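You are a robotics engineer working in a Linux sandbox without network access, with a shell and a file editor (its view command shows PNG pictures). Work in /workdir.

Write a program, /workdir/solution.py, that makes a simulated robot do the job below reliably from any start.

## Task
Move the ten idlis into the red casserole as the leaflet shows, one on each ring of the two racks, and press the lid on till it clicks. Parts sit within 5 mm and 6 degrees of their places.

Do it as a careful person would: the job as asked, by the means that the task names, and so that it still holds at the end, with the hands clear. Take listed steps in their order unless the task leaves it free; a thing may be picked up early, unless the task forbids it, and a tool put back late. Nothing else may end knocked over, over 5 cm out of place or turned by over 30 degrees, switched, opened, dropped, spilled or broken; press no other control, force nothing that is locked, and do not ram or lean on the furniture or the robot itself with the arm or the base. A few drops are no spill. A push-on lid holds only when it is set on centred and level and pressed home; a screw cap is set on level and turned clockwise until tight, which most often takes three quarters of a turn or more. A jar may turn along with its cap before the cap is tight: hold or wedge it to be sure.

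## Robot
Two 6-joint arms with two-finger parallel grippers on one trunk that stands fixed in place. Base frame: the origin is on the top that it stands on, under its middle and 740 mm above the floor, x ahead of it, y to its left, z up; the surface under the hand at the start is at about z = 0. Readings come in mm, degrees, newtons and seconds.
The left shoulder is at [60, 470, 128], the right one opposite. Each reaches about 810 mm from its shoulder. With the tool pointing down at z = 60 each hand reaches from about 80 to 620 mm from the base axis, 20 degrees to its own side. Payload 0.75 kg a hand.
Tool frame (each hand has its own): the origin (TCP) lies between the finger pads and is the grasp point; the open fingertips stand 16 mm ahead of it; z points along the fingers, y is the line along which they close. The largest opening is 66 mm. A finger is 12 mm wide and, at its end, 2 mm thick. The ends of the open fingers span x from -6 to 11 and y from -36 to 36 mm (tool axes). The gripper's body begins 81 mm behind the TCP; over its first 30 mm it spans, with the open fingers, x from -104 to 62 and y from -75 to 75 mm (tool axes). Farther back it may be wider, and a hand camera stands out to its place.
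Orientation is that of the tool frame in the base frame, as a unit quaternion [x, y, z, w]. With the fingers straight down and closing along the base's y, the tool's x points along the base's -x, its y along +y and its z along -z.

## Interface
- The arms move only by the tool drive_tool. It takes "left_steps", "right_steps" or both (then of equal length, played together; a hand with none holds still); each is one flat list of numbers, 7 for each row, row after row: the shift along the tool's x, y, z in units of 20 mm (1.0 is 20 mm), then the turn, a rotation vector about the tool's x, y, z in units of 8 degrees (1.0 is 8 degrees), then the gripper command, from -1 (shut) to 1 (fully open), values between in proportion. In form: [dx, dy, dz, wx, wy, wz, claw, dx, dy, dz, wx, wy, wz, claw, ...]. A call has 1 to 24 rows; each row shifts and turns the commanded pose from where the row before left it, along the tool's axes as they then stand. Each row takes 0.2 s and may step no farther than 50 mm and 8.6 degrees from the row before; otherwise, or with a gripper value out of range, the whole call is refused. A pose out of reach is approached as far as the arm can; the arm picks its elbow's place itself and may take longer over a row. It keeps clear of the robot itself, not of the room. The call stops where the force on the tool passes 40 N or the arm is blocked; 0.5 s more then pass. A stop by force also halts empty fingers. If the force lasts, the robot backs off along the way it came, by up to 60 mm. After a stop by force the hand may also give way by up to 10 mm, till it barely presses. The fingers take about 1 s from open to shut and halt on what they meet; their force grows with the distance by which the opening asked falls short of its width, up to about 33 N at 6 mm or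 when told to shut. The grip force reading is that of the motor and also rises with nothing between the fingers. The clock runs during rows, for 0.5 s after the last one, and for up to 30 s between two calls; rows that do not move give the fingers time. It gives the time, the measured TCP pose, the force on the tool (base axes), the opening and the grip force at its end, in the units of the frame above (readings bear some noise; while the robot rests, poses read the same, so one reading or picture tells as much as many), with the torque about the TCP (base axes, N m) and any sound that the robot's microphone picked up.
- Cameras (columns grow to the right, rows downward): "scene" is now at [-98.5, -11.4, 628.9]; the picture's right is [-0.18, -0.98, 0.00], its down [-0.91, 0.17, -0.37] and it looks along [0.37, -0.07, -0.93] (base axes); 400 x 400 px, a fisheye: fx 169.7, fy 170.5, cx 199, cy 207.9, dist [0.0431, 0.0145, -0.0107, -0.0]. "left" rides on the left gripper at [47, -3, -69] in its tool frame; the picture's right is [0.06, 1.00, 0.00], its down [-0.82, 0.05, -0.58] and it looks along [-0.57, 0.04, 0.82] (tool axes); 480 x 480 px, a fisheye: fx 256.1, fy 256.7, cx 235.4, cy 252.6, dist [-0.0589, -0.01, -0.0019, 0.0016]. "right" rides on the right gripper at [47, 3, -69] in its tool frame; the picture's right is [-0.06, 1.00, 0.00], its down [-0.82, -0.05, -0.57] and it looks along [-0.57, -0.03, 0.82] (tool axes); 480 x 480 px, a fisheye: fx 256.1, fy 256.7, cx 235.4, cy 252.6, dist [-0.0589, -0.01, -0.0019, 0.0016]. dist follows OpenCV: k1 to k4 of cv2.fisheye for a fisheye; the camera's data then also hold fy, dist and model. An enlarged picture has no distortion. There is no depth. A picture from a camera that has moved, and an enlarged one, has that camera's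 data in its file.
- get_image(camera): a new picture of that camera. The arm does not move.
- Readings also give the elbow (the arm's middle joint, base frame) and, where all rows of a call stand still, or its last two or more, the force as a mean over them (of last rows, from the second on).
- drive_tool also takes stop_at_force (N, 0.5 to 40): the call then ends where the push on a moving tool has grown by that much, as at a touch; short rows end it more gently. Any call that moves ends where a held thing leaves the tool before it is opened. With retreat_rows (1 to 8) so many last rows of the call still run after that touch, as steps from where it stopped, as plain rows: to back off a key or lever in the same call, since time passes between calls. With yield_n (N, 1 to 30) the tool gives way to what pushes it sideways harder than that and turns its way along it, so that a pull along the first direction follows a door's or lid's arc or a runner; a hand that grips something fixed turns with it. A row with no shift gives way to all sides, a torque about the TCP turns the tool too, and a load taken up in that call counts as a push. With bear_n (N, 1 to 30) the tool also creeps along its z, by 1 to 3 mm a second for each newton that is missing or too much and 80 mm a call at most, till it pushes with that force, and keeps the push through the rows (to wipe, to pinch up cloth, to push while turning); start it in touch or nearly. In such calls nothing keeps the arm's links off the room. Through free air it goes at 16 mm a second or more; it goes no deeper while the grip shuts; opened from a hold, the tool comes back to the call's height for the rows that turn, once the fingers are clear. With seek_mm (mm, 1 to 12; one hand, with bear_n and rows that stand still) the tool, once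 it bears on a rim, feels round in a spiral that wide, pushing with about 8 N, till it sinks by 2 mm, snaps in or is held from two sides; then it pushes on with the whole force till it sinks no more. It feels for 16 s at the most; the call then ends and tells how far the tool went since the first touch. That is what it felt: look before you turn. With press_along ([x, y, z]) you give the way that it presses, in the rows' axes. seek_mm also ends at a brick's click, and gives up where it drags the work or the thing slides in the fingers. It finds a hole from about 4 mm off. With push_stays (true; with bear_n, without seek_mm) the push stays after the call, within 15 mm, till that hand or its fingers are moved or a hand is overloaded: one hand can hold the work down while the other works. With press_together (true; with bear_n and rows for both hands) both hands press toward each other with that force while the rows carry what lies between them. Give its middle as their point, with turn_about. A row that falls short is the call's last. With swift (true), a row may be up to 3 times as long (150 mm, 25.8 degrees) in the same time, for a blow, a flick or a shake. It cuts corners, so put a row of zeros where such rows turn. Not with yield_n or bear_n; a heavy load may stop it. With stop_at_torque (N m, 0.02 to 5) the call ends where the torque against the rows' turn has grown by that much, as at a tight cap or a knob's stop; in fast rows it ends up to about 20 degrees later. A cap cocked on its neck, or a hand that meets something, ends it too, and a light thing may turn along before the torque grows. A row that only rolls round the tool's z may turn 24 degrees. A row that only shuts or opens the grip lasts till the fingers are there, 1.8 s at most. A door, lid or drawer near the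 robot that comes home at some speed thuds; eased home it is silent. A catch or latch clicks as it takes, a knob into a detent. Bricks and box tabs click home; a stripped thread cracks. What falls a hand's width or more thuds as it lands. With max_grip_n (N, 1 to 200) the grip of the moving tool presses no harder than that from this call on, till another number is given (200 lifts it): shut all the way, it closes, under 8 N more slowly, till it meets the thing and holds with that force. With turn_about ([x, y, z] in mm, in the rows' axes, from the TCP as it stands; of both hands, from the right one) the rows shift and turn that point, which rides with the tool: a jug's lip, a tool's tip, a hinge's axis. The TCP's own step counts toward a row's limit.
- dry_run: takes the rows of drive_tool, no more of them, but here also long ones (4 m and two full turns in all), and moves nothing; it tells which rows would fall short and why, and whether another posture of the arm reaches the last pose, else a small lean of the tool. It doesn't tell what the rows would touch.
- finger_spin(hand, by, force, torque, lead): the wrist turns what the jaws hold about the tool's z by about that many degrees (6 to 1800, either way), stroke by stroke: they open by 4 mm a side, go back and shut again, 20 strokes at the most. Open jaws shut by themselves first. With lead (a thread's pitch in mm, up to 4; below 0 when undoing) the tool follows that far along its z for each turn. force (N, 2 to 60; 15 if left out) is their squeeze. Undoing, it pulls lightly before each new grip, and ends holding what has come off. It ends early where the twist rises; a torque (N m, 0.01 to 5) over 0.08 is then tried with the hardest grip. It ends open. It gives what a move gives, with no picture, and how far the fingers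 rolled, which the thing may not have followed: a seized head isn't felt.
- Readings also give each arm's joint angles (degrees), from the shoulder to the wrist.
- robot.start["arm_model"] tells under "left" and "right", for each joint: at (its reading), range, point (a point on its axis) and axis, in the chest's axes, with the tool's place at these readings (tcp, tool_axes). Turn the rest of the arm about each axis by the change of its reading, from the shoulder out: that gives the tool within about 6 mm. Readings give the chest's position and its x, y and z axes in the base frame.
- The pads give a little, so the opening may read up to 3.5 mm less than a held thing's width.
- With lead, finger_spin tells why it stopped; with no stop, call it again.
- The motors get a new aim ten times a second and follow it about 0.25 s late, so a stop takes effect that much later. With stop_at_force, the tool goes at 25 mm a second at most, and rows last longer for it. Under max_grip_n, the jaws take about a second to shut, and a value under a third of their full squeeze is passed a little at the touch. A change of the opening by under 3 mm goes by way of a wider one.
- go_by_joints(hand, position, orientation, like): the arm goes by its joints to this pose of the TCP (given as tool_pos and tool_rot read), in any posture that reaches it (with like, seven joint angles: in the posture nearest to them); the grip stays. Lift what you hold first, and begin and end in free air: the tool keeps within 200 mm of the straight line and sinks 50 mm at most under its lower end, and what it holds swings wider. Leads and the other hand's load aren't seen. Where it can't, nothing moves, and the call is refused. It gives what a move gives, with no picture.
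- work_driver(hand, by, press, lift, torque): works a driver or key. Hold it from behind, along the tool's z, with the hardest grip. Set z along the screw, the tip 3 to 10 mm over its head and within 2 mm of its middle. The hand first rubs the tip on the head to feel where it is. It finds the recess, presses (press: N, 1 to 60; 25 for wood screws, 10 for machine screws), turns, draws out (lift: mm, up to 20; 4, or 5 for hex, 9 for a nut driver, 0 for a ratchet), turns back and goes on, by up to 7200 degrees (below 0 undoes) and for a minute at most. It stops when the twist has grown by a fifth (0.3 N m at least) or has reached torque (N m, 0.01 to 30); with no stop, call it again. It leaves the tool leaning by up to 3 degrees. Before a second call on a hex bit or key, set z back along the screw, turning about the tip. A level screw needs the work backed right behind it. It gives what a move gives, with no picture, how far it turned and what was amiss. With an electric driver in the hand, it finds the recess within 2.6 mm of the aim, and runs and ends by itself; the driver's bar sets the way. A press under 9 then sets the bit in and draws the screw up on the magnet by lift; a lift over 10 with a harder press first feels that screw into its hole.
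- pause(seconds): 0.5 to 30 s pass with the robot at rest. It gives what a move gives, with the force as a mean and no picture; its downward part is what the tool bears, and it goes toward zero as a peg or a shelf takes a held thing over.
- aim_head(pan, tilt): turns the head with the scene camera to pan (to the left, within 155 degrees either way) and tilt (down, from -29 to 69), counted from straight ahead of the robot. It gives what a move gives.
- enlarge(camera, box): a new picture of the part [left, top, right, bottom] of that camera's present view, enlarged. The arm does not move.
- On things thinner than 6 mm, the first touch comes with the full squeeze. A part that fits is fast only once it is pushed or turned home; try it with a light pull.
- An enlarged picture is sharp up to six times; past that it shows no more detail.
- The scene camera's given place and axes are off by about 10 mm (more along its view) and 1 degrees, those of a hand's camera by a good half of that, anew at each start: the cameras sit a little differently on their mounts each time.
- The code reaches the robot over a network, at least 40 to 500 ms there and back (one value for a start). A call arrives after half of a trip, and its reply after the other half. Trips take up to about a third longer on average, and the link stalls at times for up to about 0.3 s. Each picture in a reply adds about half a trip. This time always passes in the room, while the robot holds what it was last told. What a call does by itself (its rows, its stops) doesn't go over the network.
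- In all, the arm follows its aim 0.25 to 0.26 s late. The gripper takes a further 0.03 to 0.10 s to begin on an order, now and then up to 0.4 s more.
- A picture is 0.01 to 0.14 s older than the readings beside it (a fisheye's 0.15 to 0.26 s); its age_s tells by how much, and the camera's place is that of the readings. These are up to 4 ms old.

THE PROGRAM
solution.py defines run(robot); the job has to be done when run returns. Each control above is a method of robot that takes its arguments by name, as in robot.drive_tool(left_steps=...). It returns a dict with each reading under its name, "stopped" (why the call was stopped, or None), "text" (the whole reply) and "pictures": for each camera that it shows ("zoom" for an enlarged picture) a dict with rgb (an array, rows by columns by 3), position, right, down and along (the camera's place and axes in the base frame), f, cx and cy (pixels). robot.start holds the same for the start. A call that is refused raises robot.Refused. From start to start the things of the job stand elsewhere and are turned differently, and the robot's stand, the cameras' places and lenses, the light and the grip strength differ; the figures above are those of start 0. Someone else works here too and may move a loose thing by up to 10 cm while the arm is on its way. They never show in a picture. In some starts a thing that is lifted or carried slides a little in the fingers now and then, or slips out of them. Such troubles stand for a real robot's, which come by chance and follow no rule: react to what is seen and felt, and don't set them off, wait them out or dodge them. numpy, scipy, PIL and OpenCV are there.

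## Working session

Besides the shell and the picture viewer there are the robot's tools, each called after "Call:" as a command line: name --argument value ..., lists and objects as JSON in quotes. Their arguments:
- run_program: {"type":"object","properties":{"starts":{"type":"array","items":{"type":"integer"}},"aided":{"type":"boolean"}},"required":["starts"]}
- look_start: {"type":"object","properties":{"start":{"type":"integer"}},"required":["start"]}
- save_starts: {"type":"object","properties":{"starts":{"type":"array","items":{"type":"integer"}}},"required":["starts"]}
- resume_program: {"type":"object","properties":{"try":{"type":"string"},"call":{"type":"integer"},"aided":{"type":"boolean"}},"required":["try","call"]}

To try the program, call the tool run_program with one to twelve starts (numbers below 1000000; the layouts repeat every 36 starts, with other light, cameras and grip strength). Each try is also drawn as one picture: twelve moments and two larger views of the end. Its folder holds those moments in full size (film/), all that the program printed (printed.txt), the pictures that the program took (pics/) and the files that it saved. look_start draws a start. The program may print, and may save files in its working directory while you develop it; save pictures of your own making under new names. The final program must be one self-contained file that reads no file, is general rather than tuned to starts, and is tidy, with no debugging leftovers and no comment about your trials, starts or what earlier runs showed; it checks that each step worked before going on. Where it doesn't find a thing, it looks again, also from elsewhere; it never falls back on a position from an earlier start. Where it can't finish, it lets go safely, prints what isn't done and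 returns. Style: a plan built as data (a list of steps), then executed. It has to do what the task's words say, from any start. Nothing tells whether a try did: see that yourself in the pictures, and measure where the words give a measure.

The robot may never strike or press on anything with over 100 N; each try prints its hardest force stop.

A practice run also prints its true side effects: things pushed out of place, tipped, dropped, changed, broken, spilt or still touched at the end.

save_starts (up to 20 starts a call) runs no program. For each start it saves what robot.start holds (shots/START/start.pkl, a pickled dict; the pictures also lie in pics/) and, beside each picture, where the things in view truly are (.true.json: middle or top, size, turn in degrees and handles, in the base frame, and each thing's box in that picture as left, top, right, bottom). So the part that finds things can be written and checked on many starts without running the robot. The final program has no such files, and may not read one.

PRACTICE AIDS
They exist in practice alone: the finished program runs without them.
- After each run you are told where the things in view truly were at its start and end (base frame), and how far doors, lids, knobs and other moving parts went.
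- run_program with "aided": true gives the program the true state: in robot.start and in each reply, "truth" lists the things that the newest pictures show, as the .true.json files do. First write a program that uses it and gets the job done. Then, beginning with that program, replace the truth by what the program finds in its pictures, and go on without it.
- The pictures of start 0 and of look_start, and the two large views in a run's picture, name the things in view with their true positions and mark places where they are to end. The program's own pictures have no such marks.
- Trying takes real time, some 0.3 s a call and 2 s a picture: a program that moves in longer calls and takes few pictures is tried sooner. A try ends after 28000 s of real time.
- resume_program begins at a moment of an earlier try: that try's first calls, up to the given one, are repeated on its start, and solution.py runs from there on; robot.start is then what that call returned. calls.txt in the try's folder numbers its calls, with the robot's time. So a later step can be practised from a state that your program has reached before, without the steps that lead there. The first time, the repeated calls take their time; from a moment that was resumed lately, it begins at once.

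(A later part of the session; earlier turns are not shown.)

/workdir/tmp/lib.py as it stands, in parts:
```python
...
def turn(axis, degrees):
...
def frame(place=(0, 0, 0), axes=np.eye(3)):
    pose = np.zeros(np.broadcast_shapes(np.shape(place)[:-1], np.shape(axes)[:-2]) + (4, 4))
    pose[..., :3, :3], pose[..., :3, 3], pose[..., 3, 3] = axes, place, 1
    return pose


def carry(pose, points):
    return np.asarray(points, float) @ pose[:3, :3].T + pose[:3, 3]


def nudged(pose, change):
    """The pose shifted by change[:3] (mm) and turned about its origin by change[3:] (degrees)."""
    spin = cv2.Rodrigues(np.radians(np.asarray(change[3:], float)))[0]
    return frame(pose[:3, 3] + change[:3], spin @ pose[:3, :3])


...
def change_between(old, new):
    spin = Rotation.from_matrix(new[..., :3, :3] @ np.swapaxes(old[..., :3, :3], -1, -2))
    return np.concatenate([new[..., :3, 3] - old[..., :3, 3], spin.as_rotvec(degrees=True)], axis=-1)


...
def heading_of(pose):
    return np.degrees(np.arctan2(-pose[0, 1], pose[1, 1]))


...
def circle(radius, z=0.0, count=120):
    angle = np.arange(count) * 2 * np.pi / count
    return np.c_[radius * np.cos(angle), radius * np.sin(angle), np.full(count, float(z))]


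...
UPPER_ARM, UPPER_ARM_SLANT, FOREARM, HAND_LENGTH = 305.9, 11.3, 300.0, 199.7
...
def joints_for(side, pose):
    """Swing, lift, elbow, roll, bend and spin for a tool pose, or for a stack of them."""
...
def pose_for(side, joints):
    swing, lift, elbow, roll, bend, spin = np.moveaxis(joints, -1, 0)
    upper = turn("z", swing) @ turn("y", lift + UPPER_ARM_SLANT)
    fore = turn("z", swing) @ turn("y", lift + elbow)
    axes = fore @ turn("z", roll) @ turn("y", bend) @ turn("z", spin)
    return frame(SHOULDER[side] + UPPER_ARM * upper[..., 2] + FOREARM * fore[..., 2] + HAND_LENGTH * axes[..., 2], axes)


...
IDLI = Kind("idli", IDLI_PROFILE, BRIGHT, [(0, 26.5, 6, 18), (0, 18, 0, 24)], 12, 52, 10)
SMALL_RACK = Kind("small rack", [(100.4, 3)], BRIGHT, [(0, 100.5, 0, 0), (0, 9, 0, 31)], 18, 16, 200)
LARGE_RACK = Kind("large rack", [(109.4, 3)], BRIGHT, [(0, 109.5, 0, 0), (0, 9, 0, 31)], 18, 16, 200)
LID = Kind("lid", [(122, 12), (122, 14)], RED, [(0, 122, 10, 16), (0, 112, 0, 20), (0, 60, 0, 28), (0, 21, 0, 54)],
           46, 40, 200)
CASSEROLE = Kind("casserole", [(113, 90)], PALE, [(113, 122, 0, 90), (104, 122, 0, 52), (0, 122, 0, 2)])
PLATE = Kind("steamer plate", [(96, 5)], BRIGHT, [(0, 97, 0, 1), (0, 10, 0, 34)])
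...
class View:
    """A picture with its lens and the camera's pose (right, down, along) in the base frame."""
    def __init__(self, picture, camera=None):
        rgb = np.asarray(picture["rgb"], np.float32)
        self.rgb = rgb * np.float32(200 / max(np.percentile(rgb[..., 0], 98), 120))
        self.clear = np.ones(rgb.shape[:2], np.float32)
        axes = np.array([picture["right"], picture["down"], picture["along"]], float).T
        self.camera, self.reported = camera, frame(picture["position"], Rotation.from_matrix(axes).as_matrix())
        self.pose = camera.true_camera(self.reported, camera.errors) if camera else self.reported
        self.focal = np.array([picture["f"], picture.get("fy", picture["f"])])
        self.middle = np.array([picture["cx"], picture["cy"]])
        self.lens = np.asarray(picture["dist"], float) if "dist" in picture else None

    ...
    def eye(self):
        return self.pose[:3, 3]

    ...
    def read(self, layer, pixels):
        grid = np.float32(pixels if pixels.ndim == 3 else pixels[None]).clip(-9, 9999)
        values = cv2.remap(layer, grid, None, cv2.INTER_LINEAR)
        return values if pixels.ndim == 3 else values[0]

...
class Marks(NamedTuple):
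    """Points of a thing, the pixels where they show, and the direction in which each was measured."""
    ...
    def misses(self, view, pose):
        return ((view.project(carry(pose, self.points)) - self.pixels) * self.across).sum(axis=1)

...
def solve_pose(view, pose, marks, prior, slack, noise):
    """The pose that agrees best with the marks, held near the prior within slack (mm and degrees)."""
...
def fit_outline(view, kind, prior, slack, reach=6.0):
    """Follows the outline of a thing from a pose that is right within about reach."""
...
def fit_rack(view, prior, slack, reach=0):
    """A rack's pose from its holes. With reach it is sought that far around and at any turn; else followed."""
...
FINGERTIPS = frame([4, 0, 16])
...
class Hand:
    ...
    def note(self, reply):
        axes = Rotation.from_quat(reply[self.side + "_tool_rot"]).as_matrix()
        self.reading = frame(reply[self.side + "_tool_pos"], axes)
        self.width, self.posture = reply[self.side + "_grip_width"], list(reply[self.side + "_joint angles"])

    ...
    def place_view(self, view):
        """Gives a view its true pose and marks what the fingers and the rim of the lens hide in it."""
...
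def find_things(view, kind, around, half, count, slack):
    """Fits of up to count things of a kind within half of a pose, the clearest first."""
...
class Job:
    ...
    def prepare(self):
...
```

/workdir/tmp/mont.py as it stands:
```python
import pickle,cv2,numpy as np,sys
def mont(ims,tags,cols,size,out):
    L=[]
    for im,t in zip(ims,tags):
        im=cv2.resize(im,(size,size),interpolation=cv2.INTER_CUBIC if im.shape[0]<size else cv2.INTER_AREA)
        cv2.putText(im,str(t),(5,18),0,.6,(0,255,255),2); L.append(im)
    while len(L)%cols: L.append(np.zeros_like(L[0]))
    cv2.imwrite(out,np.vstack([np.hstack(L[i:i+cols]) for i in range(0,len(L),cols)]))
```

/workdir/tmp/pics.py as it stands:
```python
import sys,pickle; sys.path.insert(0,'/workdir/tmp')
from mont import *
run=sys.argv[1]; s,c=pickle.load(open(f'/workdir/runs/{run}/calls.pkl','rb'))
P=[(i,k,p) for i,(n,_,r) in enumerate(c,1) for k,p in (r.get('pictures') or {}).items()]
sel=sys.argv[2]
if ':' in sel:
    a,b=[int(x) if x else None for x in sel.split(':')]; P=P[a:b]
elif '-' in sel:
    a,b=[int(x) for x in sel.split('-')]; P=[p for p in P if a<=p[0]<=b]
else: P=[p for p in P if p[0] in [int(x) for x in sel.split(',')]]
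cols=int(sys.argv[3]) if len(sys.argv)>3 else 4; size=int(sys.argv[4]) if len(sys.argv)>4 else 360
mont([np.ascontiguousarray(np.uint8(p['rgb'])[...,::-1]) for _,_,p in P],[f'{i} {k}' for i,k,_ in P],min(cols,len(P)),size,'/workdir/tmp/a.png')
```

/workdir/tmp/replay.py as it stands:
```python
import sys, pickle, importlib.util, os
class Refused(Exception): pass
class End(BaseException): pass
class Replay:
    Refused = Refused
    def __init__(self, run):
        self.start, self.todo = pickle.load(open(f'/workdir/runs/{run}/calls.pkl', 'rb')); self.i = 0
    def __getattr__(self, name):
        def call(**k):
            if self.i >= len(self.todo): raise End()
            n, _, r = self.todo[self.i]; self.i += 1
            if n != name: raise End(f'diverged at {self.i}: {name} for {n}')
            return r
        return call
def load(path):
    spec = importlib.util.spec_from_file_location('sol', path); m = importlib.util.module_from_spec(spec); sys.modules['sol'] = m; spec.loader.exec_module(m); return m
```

```bash
cd /workdir; for s in 1 4 5; do grep -v ODD runs/015_start$s/log.txt; done
```

```text
 28 [-0.3  0.  -0.1  1.4  0.3  2.4 -0.1 -0.7  0.1] [1.5 3.4 0.7]
 28 [ 1.7 -0.3  0.3 -3.8 -2.  -2.5 -0.5 -0.  -0.1] [ 4.1 -1.5 -2.8]
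 53 probe table right [ 160.8 -229.9    0.9] [0.4, 0.8, 1.0] 
 58 probe table right [208.7 -97.2   2.5] [1.0, 2.2, -0.8] 
 63 probe table right [ 511.3 -296.6    1.9] [-1.7, -0.6, 0.4] 
 92 probe table left [320.9 470.6   0. ] [1.1, -0.6, 2.9] 
 97 probe table left [460.3 470.2   0.2] [0.2, -0.4, 0.6] 
102 probe table left [569.8 481.1  -0.1] [1.9, 0.5, 5.0] 
107 probe plate 60 0 left [265.9 140.8   5.1] [0.0, -0.7, 2.0] 
112 probe plate 78 0 left [252.5 149.    7.5] [0.5, -1.4, -0.1] 
117 probe plate 88 0 left [243.4 156.2  11.2] [0.9, -1.7, 0.2] 
122 probe plate 30 0 left [291.5 123.   11.4] [-0.8, 0.2, -0.2] 
127 probe plate 50 30 left [257.2 109.9  11.3] [-0.4, -0.3, 1.6] 
132 probe plate 70 33 left [239.2 119.5  11.5] [0.1, -0.5, 0.8] 
 28 [-0.1  0.4 -0.4 -0.5 -0.6  3.5 -0.3 -0.3 -0. ] [ 3.5 -1.6  1.8]
 28 [-0.2 -0.2 -0.1  0.2  0.2  1.2 -0.3  0.1  0. ] [2.7 0.9 0.1]
 36 the right hand finds no clear way
 50 probe table right [ 159.  -229.8    1.7] [0.0, -0.9, -1.0] 
 55 probe table right [ 459.  -439.3    1.8] [-1.3, 0.2, -0.4] 
 61 probe table right [159.5  29.9   3.4] [-0.5, -1.2, -0.4] 
 89 probe table left [320.3 469.6  -0.2] [-0.7, -0.4, 1.9] 
 94 probe table left [148.5  79.9  -1.9] [0.4, -2.2, 2.4] 
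 99 probe table left [569.5 470.6  -1.2] [0.7, -0.3, 1.4] 
104 probe plate 60 0 left [263.4 121.7   3.5] [0.1, 0.7, 0.1] 
109 probe plate 78 0 left [251.8 109.3   5.5] [-0.5, 0.5, 2.7] 
114 probe plate 88 0 left [242.3 104.9   9.3] [-0.4, 1.1, -0.6] 
119 probe plate 30 0 left [291.1 137.4   9.7] [1.4, -1.8, 2.2] 
124 probe plate 50 30 left [290.1 102.4   9.5] [-1.3, 1.9, -0.2] 
129 probe plate 70 33 left [277.   87.7   9.4] [-0.2, -0.3, -0.5] 
 28 [ 0.  -0.  -0.1 -1.4 -1.8  1.4 -0.9 -0.4 -0.2] [-6.3  5.8 13.3]
 28 [ 0.2  0.2 -0.3 -1.1 -0.   1.7 -0.9  0.1 -0. ] [ 3.3  2.6 -4.2]
 57 probe table right [ 158.6 -227.8    0.7] [0.4, 1.4, 3.3] 
 62 probe table right [151.  -79.4   0.6] [0.0, 0.6, -0.8] 
 67 probe table right [199.6 -11.2   1.4] [-1.4, -4.3, -0.3] 
 96 probe table left [159.1 228.5  -0.1] [-0.6, 0.5, 1.6] 
101 probe table left [460.3 469.4   0.6] [-2.5, 0.0, -0.6] 
106 probe table left [570.8 469.8   0.6] [0.4, -0.5, 1.4] 
111 probe plate 60 0 left [267.2  69.1   4.9] [0.6, -1.7, 1.9] 
116 probe plate 78 0 left [253.5  60.5   7. ] [0.0, 1.4, -0.1] 
121 probe plate 88 0 left [243.8  52.4  10.7] [2.2, -3.4, 1.9] 
126 probe plate 30 0 left [289.7  88.8  11.1] [-1.8, 2.5, 0.1] 
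131 probe plate 50 30 left [293.4  51.1  10.8] [2.4, -4.1, 3.2] 
136 probe plate 70 33 left [278.6  37.3  11. ] [1.2, -3.4, 1.9] 
```

```bash
cd /workdir/tmp && cat > t5.py <<'EOF'
from replay import *
os.makedirs('rp',exist_ok=True); os.chdir('rp')
S=load('/workdir/tmp/lib.py'); np=S.np
KIND={'idli':S.IDLI,'small rack':S.SMALL_RACK,'large rack':S.LARGE_RACK,'lid':S.LID,'casserole':S.CASSEROLE}
for run in sys.argv[1:]:
    rob=Replay(run); job=S.Job(rob); w=job.world; calls=rob.todo
    job.prepare()
    _,notes=pickle.load(open(f'/workdir/runs/{run}/wall.pkl','rb'))
    out=[]; probes=[]
    for i,(n,k,r) in enumerate(calls,1):
        if n!='get_image':
            if 'left_tool_pos' in r:
                for h in w.hands.values(): h.note(r)
            for tag,side,j in notes:
                if j==i and tag=='table': probes.append((side,w.hands[side].reading))
            continue
        h=w.hands[k['camera']]; v=S.View(r['pictures'][h.side],h); h.place_view(v); marks=[]
        for t in r['truth']:
            kind=[K for nm,K in KIND.items() if nm in t['name']]
            if not kind or t['tilt']>2: continue
            kind=kind[0]; pose=S.frame([*t['centre'][:2],t['foot_top_z'][0]],S.turn('z',t['yaw']+90))
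            if np.linalg.norm(pose[:3,3]-v.eye)>380: continue
            if kind in S.RACKS:
                f=S.fit_rack(v,pose,S.ROUGH,reach=12)
                if f.shown*f.matched>.4:
                    fifths=round((S.heading_of(f.pose)-S.heading_of(pose))/72)
                    marks.append((kind.name+' holes',pose,f.marks._replace(points=f.marks.points@S.turn('z',72*fifths).T)))
                    f=S.fit_outline(v,kind,f.pose,np.array([.3,.3,.3,.1,.1,1]),3)
                    if f.shown>.4 and f.matched>.6: marks.append((kind.name,pose,f.marks._replace(points=f.marks.points@S.turn('z',72*fifths).T)))
            else:
                pose=S.frame(pose[:3,3])
                marks+=[(kind.name,pose,f.marks) for f in S.find_things(v,kind,pose,10,1,S.ROUGH)]
        out.append(dict(i=i,side=h.side,reported=v.reported,focal=v.focal,middle=v.middle,lens=v.lens,marks=[(a,b,tuple(c)) for a,b,c in marks]))
    pickle.dump((out,probes,{s:(h.errors,h.mount,h.given_mount) for s,h in w.hands.items()}),open(f'../sight_{run}.pkl','wb'))
    print(run,len(out),sum(len(o['marks']) for o in out))
EOF
(python -u t5.py 014_start0 014_start2 014_start3 015_start1 & python -u t5.py 015_start4 015_start5 ; wait)
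cat > t6.py <<'EOF'
from lib import *
import sys
np.set_printoptions(precision=2)
runs='014_start0 014_start2 014_start3 015_start1 015_start4 015_start5'.split()
D={r:pickle.load(open(f'sight_{r}.pkl','rb')) for r in runs}
shapes=['idli','small rack holes','large rack holes','small rack','large rack','casserole','lid']
mode=sys.argv[1]
def flex(q):
    e=UPPER_ARM*np.sin(np.radians(q[1]+11.3)); f=FOREARM*np.sin(np.radians(q[1]+q[2]))
    R=turn('y',q[1]+q[2])@turn('z',q[3]); ax=R[:,1]; z=(R@turn('y',q[4]))[:,2]; tq=np.cross(z,[0,0,-1])
    return np.array([0,(e+f+60*z[0]-400)/400,(f+60*z[0]-280)/300,tq@R[:,2],tq@ax,0])
NP=12+6+6+3
groups=[(r,s) for r in runs for s in ('left','right')]
def cam(r,s,reported,p,g):
    _,mount,given=D[r][2][s]; q=joints_for(s,reported@np.linalg.inv(given))
    m=frame(p[9:12])@nudged(FINGERTIPS,np.r_[0,0,0,p[6:9]])@np.linalg.inv(FINGERTIPS)@mount
    return tool(s,q,p,g)@m
def tool(s,q,p,g): return frame(p[24:27])@pose_for(s,q+p[:6]+(g[:6]+p[12:18])*flex(q)+p[18:24]*(q-[0,15,90,0,70,0])/60)
v=View.__new__(View)
def res(r,s,p,g,detail=False):
    out=[];det=[]
    for o in D[r][0]:
        if o['side']!=s: continue
        v.pose=cam(r,s,o['reported'],p,g); v.focal,v.middle,v.lens=o['focal'],o['middle'],o['lens']
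        for name,pose,m in o['marks']:
            m=Marks(*m); j=6+2*shapes.index(name); R=np.hypot(*m.points[:,:2].T).max()
            if name=='idli': pts=(m.points-[0,0,12])*[1+g[j]/R,1+g[j]/R,1+g[j+1]/12]+[0,0,12+g[20]]
            else: pts=m.points*[1+g[j]/R,1+g[j]/R,1]+[0,0,g[j+1]]
            m=m._replace(points=pts)
            if 'rack' in name: pose=pose@frame([0,0,0],turn('z',p[27+('large' in name)]))
            e=m.misses(v,pose); out.append(np.sign(e)*np.sqrt(2*np.log1p(e**2/2))*np.sqrt(8/len(e))/.6)
            if detail: det.append((o['i'],name,np.sqrt(np.mean(e**2)),np.linalg.norm(pose[:3,3]-v.eye),change_between(pose,solve_pose(v,pose,m,pose,np.array([20,20,20,.01,.01,.01]),.6))[:3]))
    pr=[carry(tool(s,joints_for(s,rd),p,g),[4,0,16])[2] for side,rd in D[r][1] if side==s]
    if detail: return det,pr
    sp=np.r_[3,2,2,4,3,4,.6,.6,.6,[.7]*3,[.5 if 'F' in mode else 1e-3]*6,[1 if 'G' in mode else 1e-3]*6,[3 if 'B' in mode else 1e-3]*3,2,2]
    return np.concatenate(out+[np.array(pr)/.3,p/sp])
P={k:np.r_[D[k[0]][2][k[1]][0],np.zeros(20)] for k in groups}; g=np.zeros(21); gs=np.r_[[3 if 'f' in mode else 1e-3]*6,[5]*15]
n=29
for it in range(6):
    N=np.zeros((21+n*len(groups),)*2); b=np.zeros(len(N)); N[:21,:21]=np.diag(1/gs**2); b[:21]=g/gs**2; cost=0
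    for i,k in enumerate(groups):
        r0=res(*k,P[k],g); cost+=r0@r0
        J=np.array([(res(*k,P[k],g+1e-3*e)-r0)/1e-3 for e in np.eye(21)]+[(res(*k,P[k]+1e-4*e,g)-r0)/1e-4 for e in np.eye(n)]).T
        ix=np.r_[:21,21+n*i:21+n*i+n]; N[np.ix_(ix,ix)]+=J.T@J; b[ix]+=J.T@r0
    d=-np.linalg.solve(N,b); g+=d[:21]
    for i,k in enumerate(groups): P[k]=P[k]+d[21+n*i:21+n*i+n]
print(mode,'cost',round(cost)); print('flex',g[:6]); print({s:g[6+2*i:8+2*i].round(2).tolist() for i,s in enumerate(shapes)},g[20].round(2))
A=[]
for k in groups:
    det,pr=res(*k,P[k],g,True); A+=det
    if 'v' in mode: print(k[0][-1],k[1][0],P[k][:12].round(1),*[P[k][a:b].round(1) for c,a,b in (('F',12,18),('G',18,24),('B',24,27)) if c in mode],np.round(pr,1))
for s in shapes:
    E=np.array([d[4] for d in A if d[1]==s and d[3]<260]); 
    if len(E): print(s,len(E),'px',np.median([d[2] for d in A if d[1]==s]).round(2),'mean',E.mean(0),'sd',E.std(0))
pickle.dump((P,g),open(f'ba_{mode}.pkl','wb'))
EOF
(time python t6.py v > o1.txt) 2>&1 | grep real & python t6.py fv > o2.txt; wait; cat o1.txt o2.txt
```

```text
014_start0 22 51
015_start4 28 64
014_start2 22 53
015_start5 33 86
014_start3 17 36
015_start1 31 73
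real	1m20.622s
v cost 7800
flex [ 0.  0. -0.  0. -0.  0.]
{'idli': [0.43, 0.53], 'small rack holes': [-0.19, 1.21], 'large rack holes': [-0.56, 1.1], 'small rack': [0.07, 0.49], 'large rack': [0.13, -0.4], 'casserole': [-0.43, -4.34], 'lid': [-0.79, -0.63]} 0.06
0 l [ 1.2 -0.2  0.5 -3.9 -1.5  0.4  0.1  0.2  0.1  1.4 -2.1 -1.9] []
0 r [ 0.3  0.1  0.3 -1.  -0.6 -1.2 -0.2 -0.2 -0.   0.1  0.2 -0.7] []
2 l [ 0.6  0.4 -0.7 -2.   1.  -1.5 -0.7 -0.4 -0.  -0.1 -0.2 -0.5] []
2 r [ 0.9  0.2 -0.  -2.6 -0.4  3.4 -0.4  0.2  0.  -0.5  0.8  0.7] [ 0.3 -0.9]
3 l [-1.   0.1 -0.1  1.6 -1.   0.4 -1.3 -0.4  0.1  0.5 -1.2 -0.9] []
3 r [-0.8 -0.6  0.1  2.8  0.  -1.3 -0.2 -0.   0.   0.2 -1.1  2. ] []
1 l [-0.5  0.  -0.   1.3  0.1  2.5 -0.1 -0.1  0.1 -1.2 -0.3 -0.8] [-0.   0.1 -0.1]
1 r [ 1.4 -0.4  1.  -3.3 -2.  -2.6  0.1  0.5 -0.1 -1.3  0.7 -0.5] [-0.6  1.   0.4]
4 l [ 0.  -0.1  0.1 -0.6 -0.7  3.4 -0.1 -0.2  0.1  1.   0.1 -0.4] [ 0.1 -0.8  0.4]
4 r [-0.1  0.3 -0.1  0.1  0.1  1.2 -0.5  0.2  0.   0.1 -0.4 -0.5] [-0.1 -1.  -0.2]
5 l [ 0.3 -0.3  0.7 -2.1 -1.7  1.5 -0.6 -0.7  0.1  0.6 -0.7 -1.2] [-1.4 -0.4 -0.2]
5 r [ 0.2  0.   0.1 -0.9 -0.3  1.3 -0.7  0.2 -0.  -0.5  1.1  0.1] [-0.1  0.   0.8]
idli 162 px 1.01 mean [ 0.62  0.3  -0.38] sd [4.27 3.84 2.86]
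small rack holes 23 px 0.46 mean [ 0.12 -0.04 -0.04] sd [0.43 0.32 0.47]
large rack holes 17 px 0.93 mean [1.06 0.27 0.42] sd [1.39 1.44 1.76]
small rack 23 px 0.42 mean [ 0.03  0.08 -0.04] sd [0.4  0.37 0.46]
large rack 17 px 0.78 mean [1.13 0.52 0.46] sd [1.19 1.51 1.84]
casserole 9 px 0.7 mean [ 0.23 -0.08 -0.34] sd [0.71 0.83 1.05]
lid 7 px 0.89 mean [ 0.88  0.31 -0.25] sd [2.04 1.53 1.26]
fv cost 7717
flex [ 0.    0.18 -0.27  0.18 -0.21  0.  ]
{'idli': [0.43, 0.43], 'small rack holes': [-0.13, 2.0], 'large rack holes': [-0.66, 1.76], 'small rack': [0.18, 1.2], 'large rack': [0.06, 0.17], 'casserole': [-0.37, -3.74], 'lid': [-0.78, 0.25]} 0.65
0 l [ 1.3 -0.2  0.4 -3.9 -1.4  0.5  0.2  0.3  0.1  1.2 -2.  -2.1] []
0 r [ 0.3  0.1  0.2 -1.  -0.5 -1.2 -0.2 -0.1 -0.   0.   0.2 -0.9] []
2 l [ 0.6  0.3 -0.7 -2.   1.  -1.6 -0.7 -0.4 -0.  -0.1 -0.1 -0.6] []
2 r [ 0.9  0.1  0.  -2.6 -0.4  3.4 -0.4  0.3  0.  -0.7  0.9  0.2] [ 0.5 -0.8]
3 l [-1.  -0.  -0.1  1.7 -0.9  0.3 -1.2 -0.3  0.1  0.4 -1.  -0.8] []
3 r [-0.8 -0.7  0.1  2.8  0.1 -1.3 -0.2 -0.   0.   0.1 -1.1  1.7] []
1 l [-0.5 -0.  -0.   1.3  0.2  2.5 -0.1 -0.1  0.1 -1.2 -0.4 -1.1] [ 0.3  0.4 -0. ]
1 r [ 1.4 -0.5  1.  -3.3 -2.  -2.6  0.1  0.5 -0.1 -1.6  0.7 -1. ] [-0.4  1.1  0.4]
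4 l [-0.  -0.1  0.1 -0.6 -0.7  3.4 -0.1 -0.1  0.1  0.7 -0.  -0.8] [ 0.3 -0.7  0.3]
4 r [-0.   0.2 -0.1  0.1  0.1  1.3 -0.5  0.2  0.  -0.2 -0.4 -1.1] [ 0.1 -0.8 -0.2]
5 l [ 0.3 -0.4  0.7 -2.  -1.6  1.5 -0.7 -0.7  0.1  0.4 -0.9 -1.6] [-1.1 -0.1 -0.1]
5 r [ 0.2 -0.   0.1 -0.9 -0.3  1.2 -0.7  0.2 -0.  -0.6  1.1 -0.5] [0.1 0.1 0.7]
idli 162 px 0.97 mean [ 0.63  0.29 -0.33] sd [4.16 3.78 2.84]
small rack holes 23 px 0.43 mean [ 0.11 -0.05 -0.02] sd [0.43 0.28 0.44]
large rack holes 17 px 0.95 mean [0.97 0.28 0.48] sd [1.36 1.43 1.77]
small rack 23 px 0.41 mean [ 0.05  0.08 -0.02] sd [0.44 0.32 0.44]
large rack 17 px 0.79 mean [1.   0.54 0.51] sd [1.16 1.52 1.85]
casserole 9 px 0.74 mean [ 0.19 -0.16 -0.37] sd [0.67 0.82 1.15]
lid 7 px 0.9 mean [ 0.84  0.38 -0.22] sd [2.08 1.58 1.23]
```

```bash
cd /workdir/tmp && sed -i "s/'mean',E.mean(0),'sd',E.std(0))/'med',np.median(E,0),'mad',1.48*np.median(abs(E),0),'out',(np.linalg.norm(E,axis=1)>6).sum())/" t6.py && export OMP_NUM_THREADS=1 OPENBLAS_NUM_THREADS=1; (python t6.py fFv > o1.txt; python t6.py fBv > o3.txt) & (python t6.py fGv > o2.txt; python t6.py fFGB > o4.txt); wait; cat o1.txt o2.txt o3.txt o4.txt | cut -c1-170
```

```text
fFv cost 7347
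flex [ 0.    0.29 -0.21  0.41 -0.13  0.  ]
{'idli': [0.46, 0.31], 'small rack holes': [0.12, 1.93], 'large rack holes': [-0.54, 1.9], 'small rack': [0.45, 1.19], 'large rack': [0.13, 0.45], 'casserole': [-0.29, -3
0 l [ 1.3 -0.6  0.7 -3.8 -1.5  0.4  0.4  0.4  0.1  0.7 -1.8 -0.4] [ 0.  -0.3  0.2  1.6  0.8  0. ] []
0 r [ 0.3 -0.   0.4 -1.  -0.7 -1.1 -0.3 -0.  -0.  -0.   0.1 -1.5] [ 0.   0.  -0.2 -1.5 -0.1  0. ] []
2 l [ 0.6 -0.  -0.4 -2.   0.8 -1.5 -0.6 -0.2 -0.  -0.5 -0.  -0.1] [ 0.   0.1 -0.2 -0.4  0.3  0. ] []
2 r [ 0.9  0.4 -0.4 -2.6  0.   3.4 -0.4  0.2  0.  -0.4  0.8  0.4] [ 0.  -0.4 -0.5  0.4  0.2  0. ] [ 0.2 -1. ]
3 l [-1.4 -0.5  0.3  2.1 -1.1 -0.2 -0.7 -0.1 -0.  -0.1 -0.  -0.1] [ 0.   0.1 -0.1  1.6  0.1  0. ] []
3 r [-0.8 -0.6 -0.   2.8  0.2 -1.3 -0.2 -0.1  0.   0.3 -1.2  1.3] [ 0.  -0.3  0.  -0.4 -0.1  0. ] []
1 l [-0.5  0.  -0.1  1.3  0.3  2.5 -0.1 -0.1  0.1 -1.2 -0.4 -1.3] [ 0.  -0.2 -0.4 -0.5  0.1  0. ] [-0.   0.2 -0. ]
1 r [ 1.4  0.1  0.2 -3.3 -1.2 -2.6  0.2  0.2 -0.1 -0.4  0.6 -1.1] [ 0.  -0.4 -0.2 -0.6 -1.   0. ] [-0.5  0.7  0. ]
4 l [-0.  -0.3  0.4 -0.6 -1.   3.4 -0.3  0.   0.1  0.3 -0.2 -0.9] [ 0.   0.1 -0.1  0.  -0.   0. ] [ 0.7 -0.4  0.2]
4 r [ 0.   0.2 -0.   0.   0.   1.3 -0.6  0.2  0.1 -0.2 -0.5 -1.4] [ 0.  -0.2  0.5  0.8 -0.   0. ] [ 0.3 -0.5  0.1]
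5 l [ 0.4 -0.9  1.6 -2.2 -2.6  1.6 -0.8 -0.1  0.1 -0.4 -0.8 -2.9] [ 0.   0.3  1.2 -0.9 -0.2  0. ] [-0.1  0.6 -0.5]
5 r [ 0.2  0.2 -0.3 -0.9  0.   1.2 -0.8  0.1 -0.  -0.1  0.8 -0.6] [ 0.  -0.2 -0.5 -0.1 -0.2  0. ] [-0.1 -0.1  0.6]
idli 162 px 0.97 med [ 0.15 -0.05 -0.21] mad [0.95 1.16 1.4 ] out 13
small rack holes 23 px 0.42 med [ 0.1  -0.03 -0.09] mad [0.34 0.31 0.3 ] out 0
large rack holes 17 px 0.89 med [ 0.73 -0.45  0.11] mad [1.08 0.89 0.84] out 0
small rack 23 px 0.32 med [0.04 0.08 0.04] mad [0.38 0.42 0.22] out 0
large rack 17 px 0.67 med [ 0.93 -0.11  0.09] mad [1.38 0.61 0.83] out 0
casserole 9 px 0.85 med [-0.09  0.06 -0.22] mad [0.69 0.66 0.67] out 0
lid 7 px 0.92 med [ 0.64 -0.07  0.05] mad [1.1  0.85 1.21] out 1
fGv cost 6298
flex [ 0.   -0.92  0.14 -1.12 -0.18  0.  ]
{'idli': [0.46, 0.59], 'small rack holes': [-0.04, 1.87], 'large rack holes': [-0.43, 1.91], 'small rack': [0.39, 0.92], 'large rack': [0.36, 0.27], 'casserole': [-0.2, -
0 l [ 1.6 -1.   1.1 -3.7 -1.4  0.4  0.3 -0.1  0.   0.  -0.3  0.1] [ 0.7  0.2 -0.9 -1.6 -0.1  0.2] []
0 r [ 0.4 -0.2  0.7 -1.1 -1.1 -0.9 -0.3  0.1 -0.  -0.2  0.2 -1.7] [-0.1  0.9 -0.   0.2  0.  -0.4] []
2 l [ 0.7 -0.1 -0.1 -2.   0.5 -1.4 -0.6  0.  -0.  -0.7  0.3 -0.3] [ 0.2  1.  -0.1 -0.6 -0.1 -0. ] []
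2 r [ 0.9  0.4 -0.5 -2.6  0.1  3.4 -0.3  0.2  0.  -0.4  1.1  1. ] [-0.   0.8  0.2 -1.7 -0.1 -0.2] [ 0.5 -0.8]
3 l [-0.5 -0.3 -0.1  1.4 -1.5  0.7 -1.3  1.   0.1  1.7 -0.2  0.3] [ 0.7  0.1 -0.7  0.3 -1.5  0.8] []
3 r [-1.2 -0.7  0.5  3.  -0.4 -1.4 -0.1  0.1  0.   0.  -0.9  0.1] [ 0.3  0.6 -0.1 -0.6  0.3 -0.2] []
1 l [-0.5  0.1 -0.3  1.3  0.4  2.5 -0.1 -0.1  0.1 -1.1 -0.4 -1. ] [ 0.   0.8  0.1 -1.  -0.1  0. ] [-0.1  0.1 -0.1]
1 r [ 0.8 -0.5  0.9 -2.9 -2.  -2.8  0.4  0.6 -0.1 -1.2  1.5 -0.9] [ 0.4  1.4  0.3 -0.7  0.8  0.4] [-0.6  0.8 -0.2]
4 l [ 0.2 -0.4  0.6 -0.7 -1.   3.4 -0.5  0.1  0.1 -0.2 -0.6 -0.7] [ 0.4  1.  -0.2 -0.7 -0.2 -0. ] [ 0.5 -0.4  0.2]
4 r [ 0.   0.3 -0.3  0.1  0.4  1.2 -0.4  0.2  0.  -0.4 -0.1 -0.8] [-0.2  0.5 -0.1 -0.8 -0.4  0. ] [-0.1 -0.7  0.5]
5 l [ 0.9 -0.8  1.3 -2.1 -2.1  1.4 -0.7 -0.3  0.1 -1.  -0.8 -1.6] [ 0.7  0.7 -0.5 -0.5 -0.6  0.1] [-0.5  0.6  0.2]
5 r [ 0.3  0.2 -0.3 -1.   0.   1.2 -0.8  0.  -0.   0.1  0.7 -0.2] [-0.1  0.9  0.2 -1.5  0.3 -0. ] [-0.2 -0.2  0.6]
idli 162 px 0.84 med [ 0.06  0.04 -0.08] mad [0.87 0.92 1.34] out 13
small rack holes 23 px 0.44 med [ 0.03 -0.01 -0.03] mad [0.23 0.27 0.37] out 0
large rack holes 17 px 0.97 med [ 0.64 -0.32 -0.05] mad [0.94 0.48 0.82] out 0
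small rack 23 px 0.39 med [-0.01  0.03  0.05] mad [0.45 0.22 0.29] out 0
large rack 17 px 0.89 med [1.03 0.01 0.07] mad [1.52 0.29 0.82] out 0
casserole 9 px 0.82 med [-0.09 -0.23 -0.3 ] mad [0.4  0.52 0.97] out 0
lid 7 px 0.67 med [-0.33 -0.09 -0.17] mad [0.69 0.56 0.97] out 0
fBv cost 6210
flex [ 0.    0.12 -0.16 -0.18 -0.15  0.  ]
{'idli': [0.42, 0.81], 'small rack holes': [0.41, 1.01], 'large rack holes': [-0.41, 1.3], 'small rack': [0.43, 0.88], 'large rack': [0.38, -0.27], 'casserole': [-0.49, -
0 l [ 1.   0.1  0.4 -3.5 -1.9  0.4  0.5  0.1 -0.   0.2  1.  -1.4] [-5.3  2.3  3. ] []
0 r [ 0.4  0.1  0.5 -1.  -0.7 -1.1 -0.1 -0.1 -0.1  0.2  0.6 -0.5] [ 1.3 -0.2  2.1] []
2 l [ 0.6  0.3 -0.5 -2.   0.5 -1.5 -0.5 -0.1 -0.1 -0.5  0.5 -0.5] [-1.3  0.7  1.6] []
2 r [ 0.9  0.3  0.  -2.7 -0.4  3.4 -0.5  0.2  0.  -0.5  0.6 -0.2] [-0.5  1.3  0.7] [ 0.6 -1. ]
3 l [-1.3  1.2 -4.2  1.6  0.7  0.4 -0.4  2.6 -0.1  0.1  1.5  0.4] [-2.7  6.  -8.3] []
3 r [-1.  -0.7 -0.   2.9 -0.2 -1.5 -0.   0.4 -0.  -0.6 -0.5  0.9] [-2.8 -0.8 -1.8] []
1 l [-0.5 -0.   0.   1.3  0.1  2.5 -0.1 -0.1  0.1 -1.1 -0.2 -1.2] [-0.2 -0.5  0.1] [ 0.2  0.3 -0. ]
1 r [ 1.2  0.  -0.3 -3.6 -1.5 -2.8 -0.3  0.4 -0.1 -0.8  0.9 -1.1] [-3.2  0.5 -2.1] [-0.2  0.8 -0.1]
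4 l [ 0.2  0.  -0.4 -0.6 -0.5  3.5 -0.3  0.   0.1 -0.6  0.3 -0.8] [-4.2 -0.5 -1.4] [ 0.2 -0.7  0.4]
4 r [-0.1  0.1 -0.1  0.1  0.4  1.2 -0.3 -0.   0.   0.2 -0.2 -0.9] [ 1.5  0.2 -0.4] [ 0.1 -0.6  0.2]
5 l [ 0.6  0.2 -0.3 -1.8 -1.7  1.6 -0.6 -0.3  0.  -0.9  0.4 -1.3] [-7.8  0.6  0.2] [-0.   0.2 -0.2]
5 r [ 0.2  0.  -0.3 -1.1  0.   1.3 -0.9  0.1  0.  -0.1  0.2 -0.7] [-0.5  1.1 -1.7] [-0.4 -0.3  0.5]
idli 161 px 0.8 med [-0.01  0.12  0.05] mad [0.68 0.68 1.26] out 13
small rack holes 23 px 0.43 med [ 0.1  -0.01  0.05] mad [0.33 0.21 0.61] out 0
large rack holes 17 px 0.54 med [ 0.26 -0.13 -0.05] mad [0.39 0.28 1.05] out 0
small rack 23 px 0.46 med [0.08 0.11 0.03] mad [0.45 0.4  0.39] out 0
large rack 17 px 0.73 med [ 0.34 -0.03  0.1 ] mad [0.5  0.4  0.92] out 0
casserole 9 px 0.76 med [ 0.11 -0.49 -0.21] mad [0.18 0.84 0.63] out 0
lid 7 px 0.71 med [-0.43 -0.22 -0.03] mad [0.82 0.47 0.95] out 0
fFGB cost 13777
flex [ 0.   -0.6   0.35 -0.56  0.27  0.  ]
{'idli': [0.43, 0.68], 'small rack holes': [0.32, 0.94], 'large rack holes': [-0.3, 1.26], 'small rack': [0.39, 0.68], 'large rack': [0.42, -0.22], 'casserole': [-0.61, -
idli 162 px 0.91 med [ 0.19 -0.12 -0.08] mad [1.06 0.92 1.55] out 46
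small rack holes 23 px 0.38 med [0.07 0.1  0.14] mad [0.3  0.36 0.58] out 4
large rack holes 17 px 0.55 med [ 0.2  -0.05 -0.19] mad [0.32 0.25 1.5 ] out 3
small rack 23 px 0.38 med [0.08 0.15 0.17] mad [0.33 0.37 0.5 ] out 4
large rack 17 px 0.6 med [ 0.28  0.11 -0.15] mad [0.44 0.26 0.89] out 3
casserole 9 px 0.78 med [ 0.05 -0.35 -0.35] mad [0.21 0.7  1.02] out 1
lid 7 px 0.69 med [-0.27 -0.21 -0.08] mad [1.   0.81 0.96] out 1
```

```bash
cd /workdir/tmp && cat > t7.py <<'EOF'
import sys; sys.argv=['x','fBv']
src=open('t6.py').read(); exec(src[:src.index('P={k:')])
P,g=pickle.load(open('ba_fBv.pkl','rb'))
from mont import mont
ims=[];tags=[]
for k in groups:
    det,pr=res(*k,P[k],g,True); s,c=pickle.load(open(f'../runs/{k[0]}/calls.pkl','rb'))
    marks=[(o,m) for o in D[k[0]][0] if o['side']==k[1] for m in o['marks']]
    for d,(o,m) in zip(det,marks):
        if d[1]=='idli' and d[3]<260 and np.linalg.norm(d[4])>5:
            print(k,d[0],round(d[2],1),round(d[3]),d[4],m[1][:3,3])
            im=np.ascontiguousarray(np.uint8(c[d[0]-1][2]['pictures'][k[1]]['rgb'])[...,::-1]); px=m[2][1]; x,y=px.mean(0).astype(int)
            big=cv2.resize(cv2.copyMakeBorder(im,70,70,70,70,0)[y:y+140,x:x+140],None,fx=2,fy=2)
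            for u,w in px: cv2.circle(big,(int((u-x+70)*2),int((w-y+70)*2)),1,(0,0,255),-1)
            ims.append(big); tags.append(f'{k[0][-1]} {d[0]}')
mont(ims[:18],tags[:18],6,240,'a.png')
EOF
python t7.py
```

```text
('014_start0', 'right') 44 2.5 235 [12.44  2.84 -4.74] [334. 162.   5.]
('014_start0', 'right') 46 1.6 252 [ 43.96  -4.76 -15.43] [504.  33.   0.]
('014_start3', 'left') 9 6.6 229 [8.34 0.47 5.4 ] [353. 379.   0.]
('014_start3', 'left') 17 12.5 235 [16.42 -1.15 -0.84] [281. 259.   0.]
('014_start3', 'left') 17 17.6 190 [17.39 -1.36  5.19] [353. 379.   0.]
('015_start1', 'right') 45 2.3 200 [ 6.41  1.44 -2.49] [498.  47.   0.]
('015_start4', 'left') 72 2.0 238 [ 9.22  0.56 -5.1 ] [334. 212.   5.]
('015_start4', 'left') 82 0.4 231 [-3.78 -2.54  4.01] [406. 423.   0.]
('015_start5', 'left') 83 0.7 196 [-3.04 -1.67  3.99] [375. 361.   0.]
('015_start5', 'right') 39 1.3 233 [ -2.95  18.81 -10.37] [334. 162.   5.]
('015_start5', 'right') 39 3.2 217 [ 22.56  19.81 -18.65] [501. 107.   0.]
('015_start5', 'right') 43 4.8 220 [-13.45  20.43  -3.83] [334. 162.   5.]
('015_start5', 'right') 45 1.5 197 [-1.63  2.53 -4.35] [266. 141.   5.]
('015_start5', 'right') 47 3.2 228 [ 15.33  30.76 -15.51] [291. 265.   0.]
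('015_start5', 'right') 47 1.6 157 [ 6.16 -0.11 -4.84] [334.  47.   5.]
('015_start5', 'right') 49 1.4 247 [-4.44  1.91  1.58] [501. 107.   0.]
```

View /workdir/tmp/a.png

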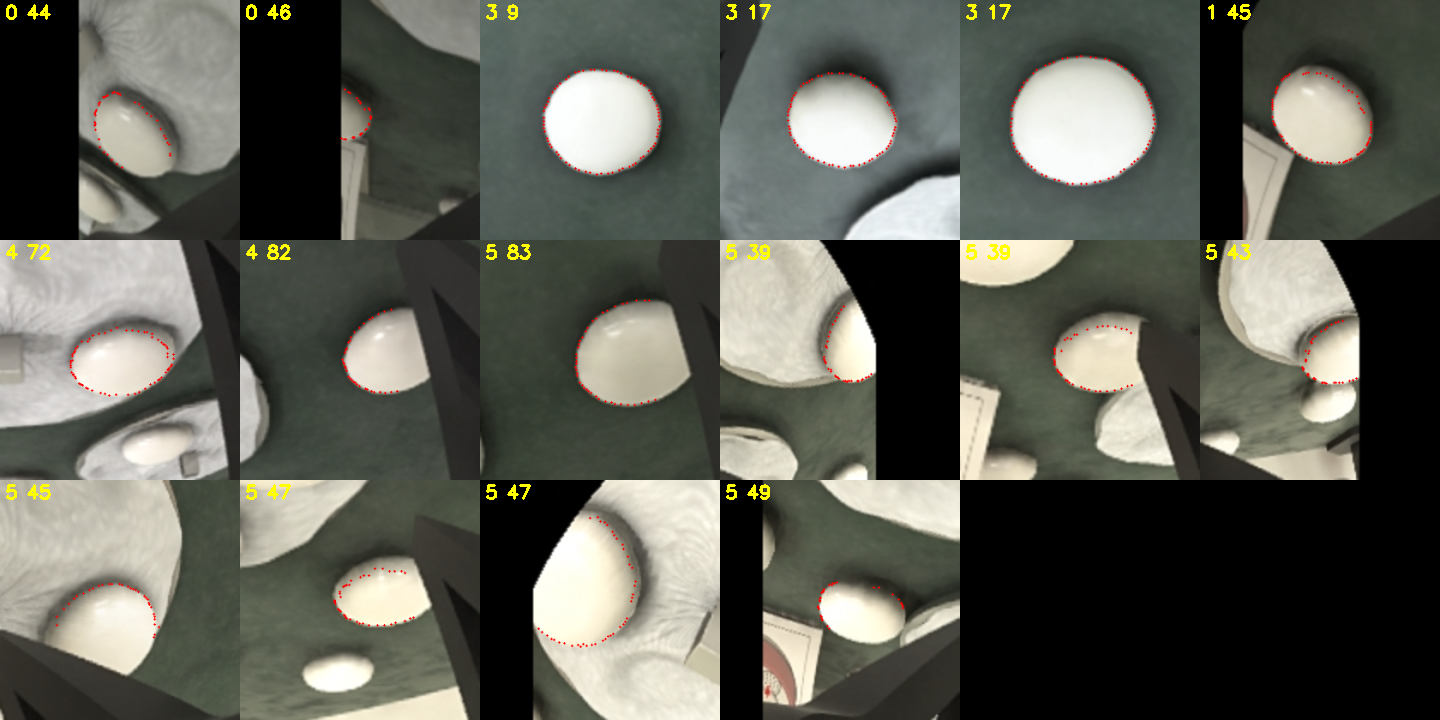

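```bash
cd /workdir/tmp && cat > t8.py <<'EOF'
from lib import *
s,c=pickle.load(open('../runs/014_start3/calls.pkl','rb'))
for i,(n,k,r) in enumerate(c[:19],1):
    if 'left_tool_pos' in r:
        m=frame(r['left_tool_pos'],Rotation.from_quat(r['left_tool_rot']).as_matrix())
        print(i,n,r['time'],r['left_joint angles'],joints_for('left',m),m[:3,3],len(k.get('left_steps',[]))//7)
    elif n=='get_image':
        p=r['pictures'][k['camera']]; print(i,p['age_s'],[(t['centre']) for t in r['truth'] if 'idli' in t['name'] and t['centre'][1]>250])
EOF
python t8.py; python pics.py 014_start3 8-17 5 300
```

```text
1 go_by_joints 1.9 [0.2, -21.7, 0.0, 110.1, 0.1, 92.5, -0.1] [ -0.2 -21.8 110.2  -0.1  92.4   0.1] [301.4 468.9 237.5] 0
2 go_by_joints 3.8 [0.2, -21.7, 0.0, 110.1, 0.0, 92.5, -0.1] [ -0.2 -21.8 110.2  -0.   92.5  -0. ] [301.2 469.  237.3] 0
3 aim_head 5.3 [0.2, -21.7, 0.0, 110.2, 0.0, 92.5, 0.0] [ -0.2 -21.8 110.3  -0.   92.4   0. ] [301.  469.1 237.1] 0
8 drive_tool 13.1 [19.4, -2.4, 0.0, 107.4, -0.1, 75.0, -0.2] [-19.4  -2.5 107.6   0.   74.8   0.2] [377.6 358.2 152.8] 6
9 0.223 [[624.0, 338.0, 12.0], [281.0, 259.0, 12.0], [353.0, 379.0, 12.0]]
10 drive_tool 17.4 [48.9, 46.9, 0.0, 41.6, 13.4, 58.5, -23.5] [-48.9  46.8  41.7 -13.5  58.5  23.5] [469.1 -59.9 134.6] 16
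11 0.243 [[624.0, 338.0, 12.0], [281.0, 259.0, 12.0], [353.0, 379.0, 12.0]]
12 drive_tool 20.9 [74.8, 34.4, 0.0, 55.4, 16.5, 83.4, -68.5] [-74.8  34.3  55.5 -16.6  83.4  68.6] [147.4 -68.3 153. ] 12
13 0.238 [[624.0, 338.0, 12.0], [281.0, 259.0, 12.0], [353.0, 379.0, 12.0]]
14 drive_tool 25.5 [24.2, 40.3, 0.0, 48.5, 16.8, 69.8, -39.6] [-24.1  40.1  48.8 -16.8  69.7  39.7] [596.3 170.4 146.8] 17
15 0.249 [[624.0, 338.0, 12.0], [281.0, 259.0, 12.0], [353.0, 379.0, 12.0]]
16 drive_tool 28.6 [24.9, -5.1, 0.0, 118.8, 0.4, 66.0, -84.8] [-24.9  -5.2 118.9  -0.4  66.   84.6] [338.7 339.1 111.4] 10
17 0.253 [[624.0, 338.0, 12.0], [281.0, 259.0, 12.0], [353.0, 379.0, 12.0]]
18 drive_tool 33.4 [0.4, -22.7, 0.0, 110.3, -0.5, 92.2, 0.1] [ -0.2 -22.7 110.4   0.3  92.2   0. ] [299.6 470.3 240.3] 18
19 drive_tool 36.1 [0.3, -22.7, 0.0, 110.2, -0.4, 92.2, 0.2] [ -0.2 -22.8 110.3   0.3  92.1  -0.1] [299.9 470.3 241. ] 0
```

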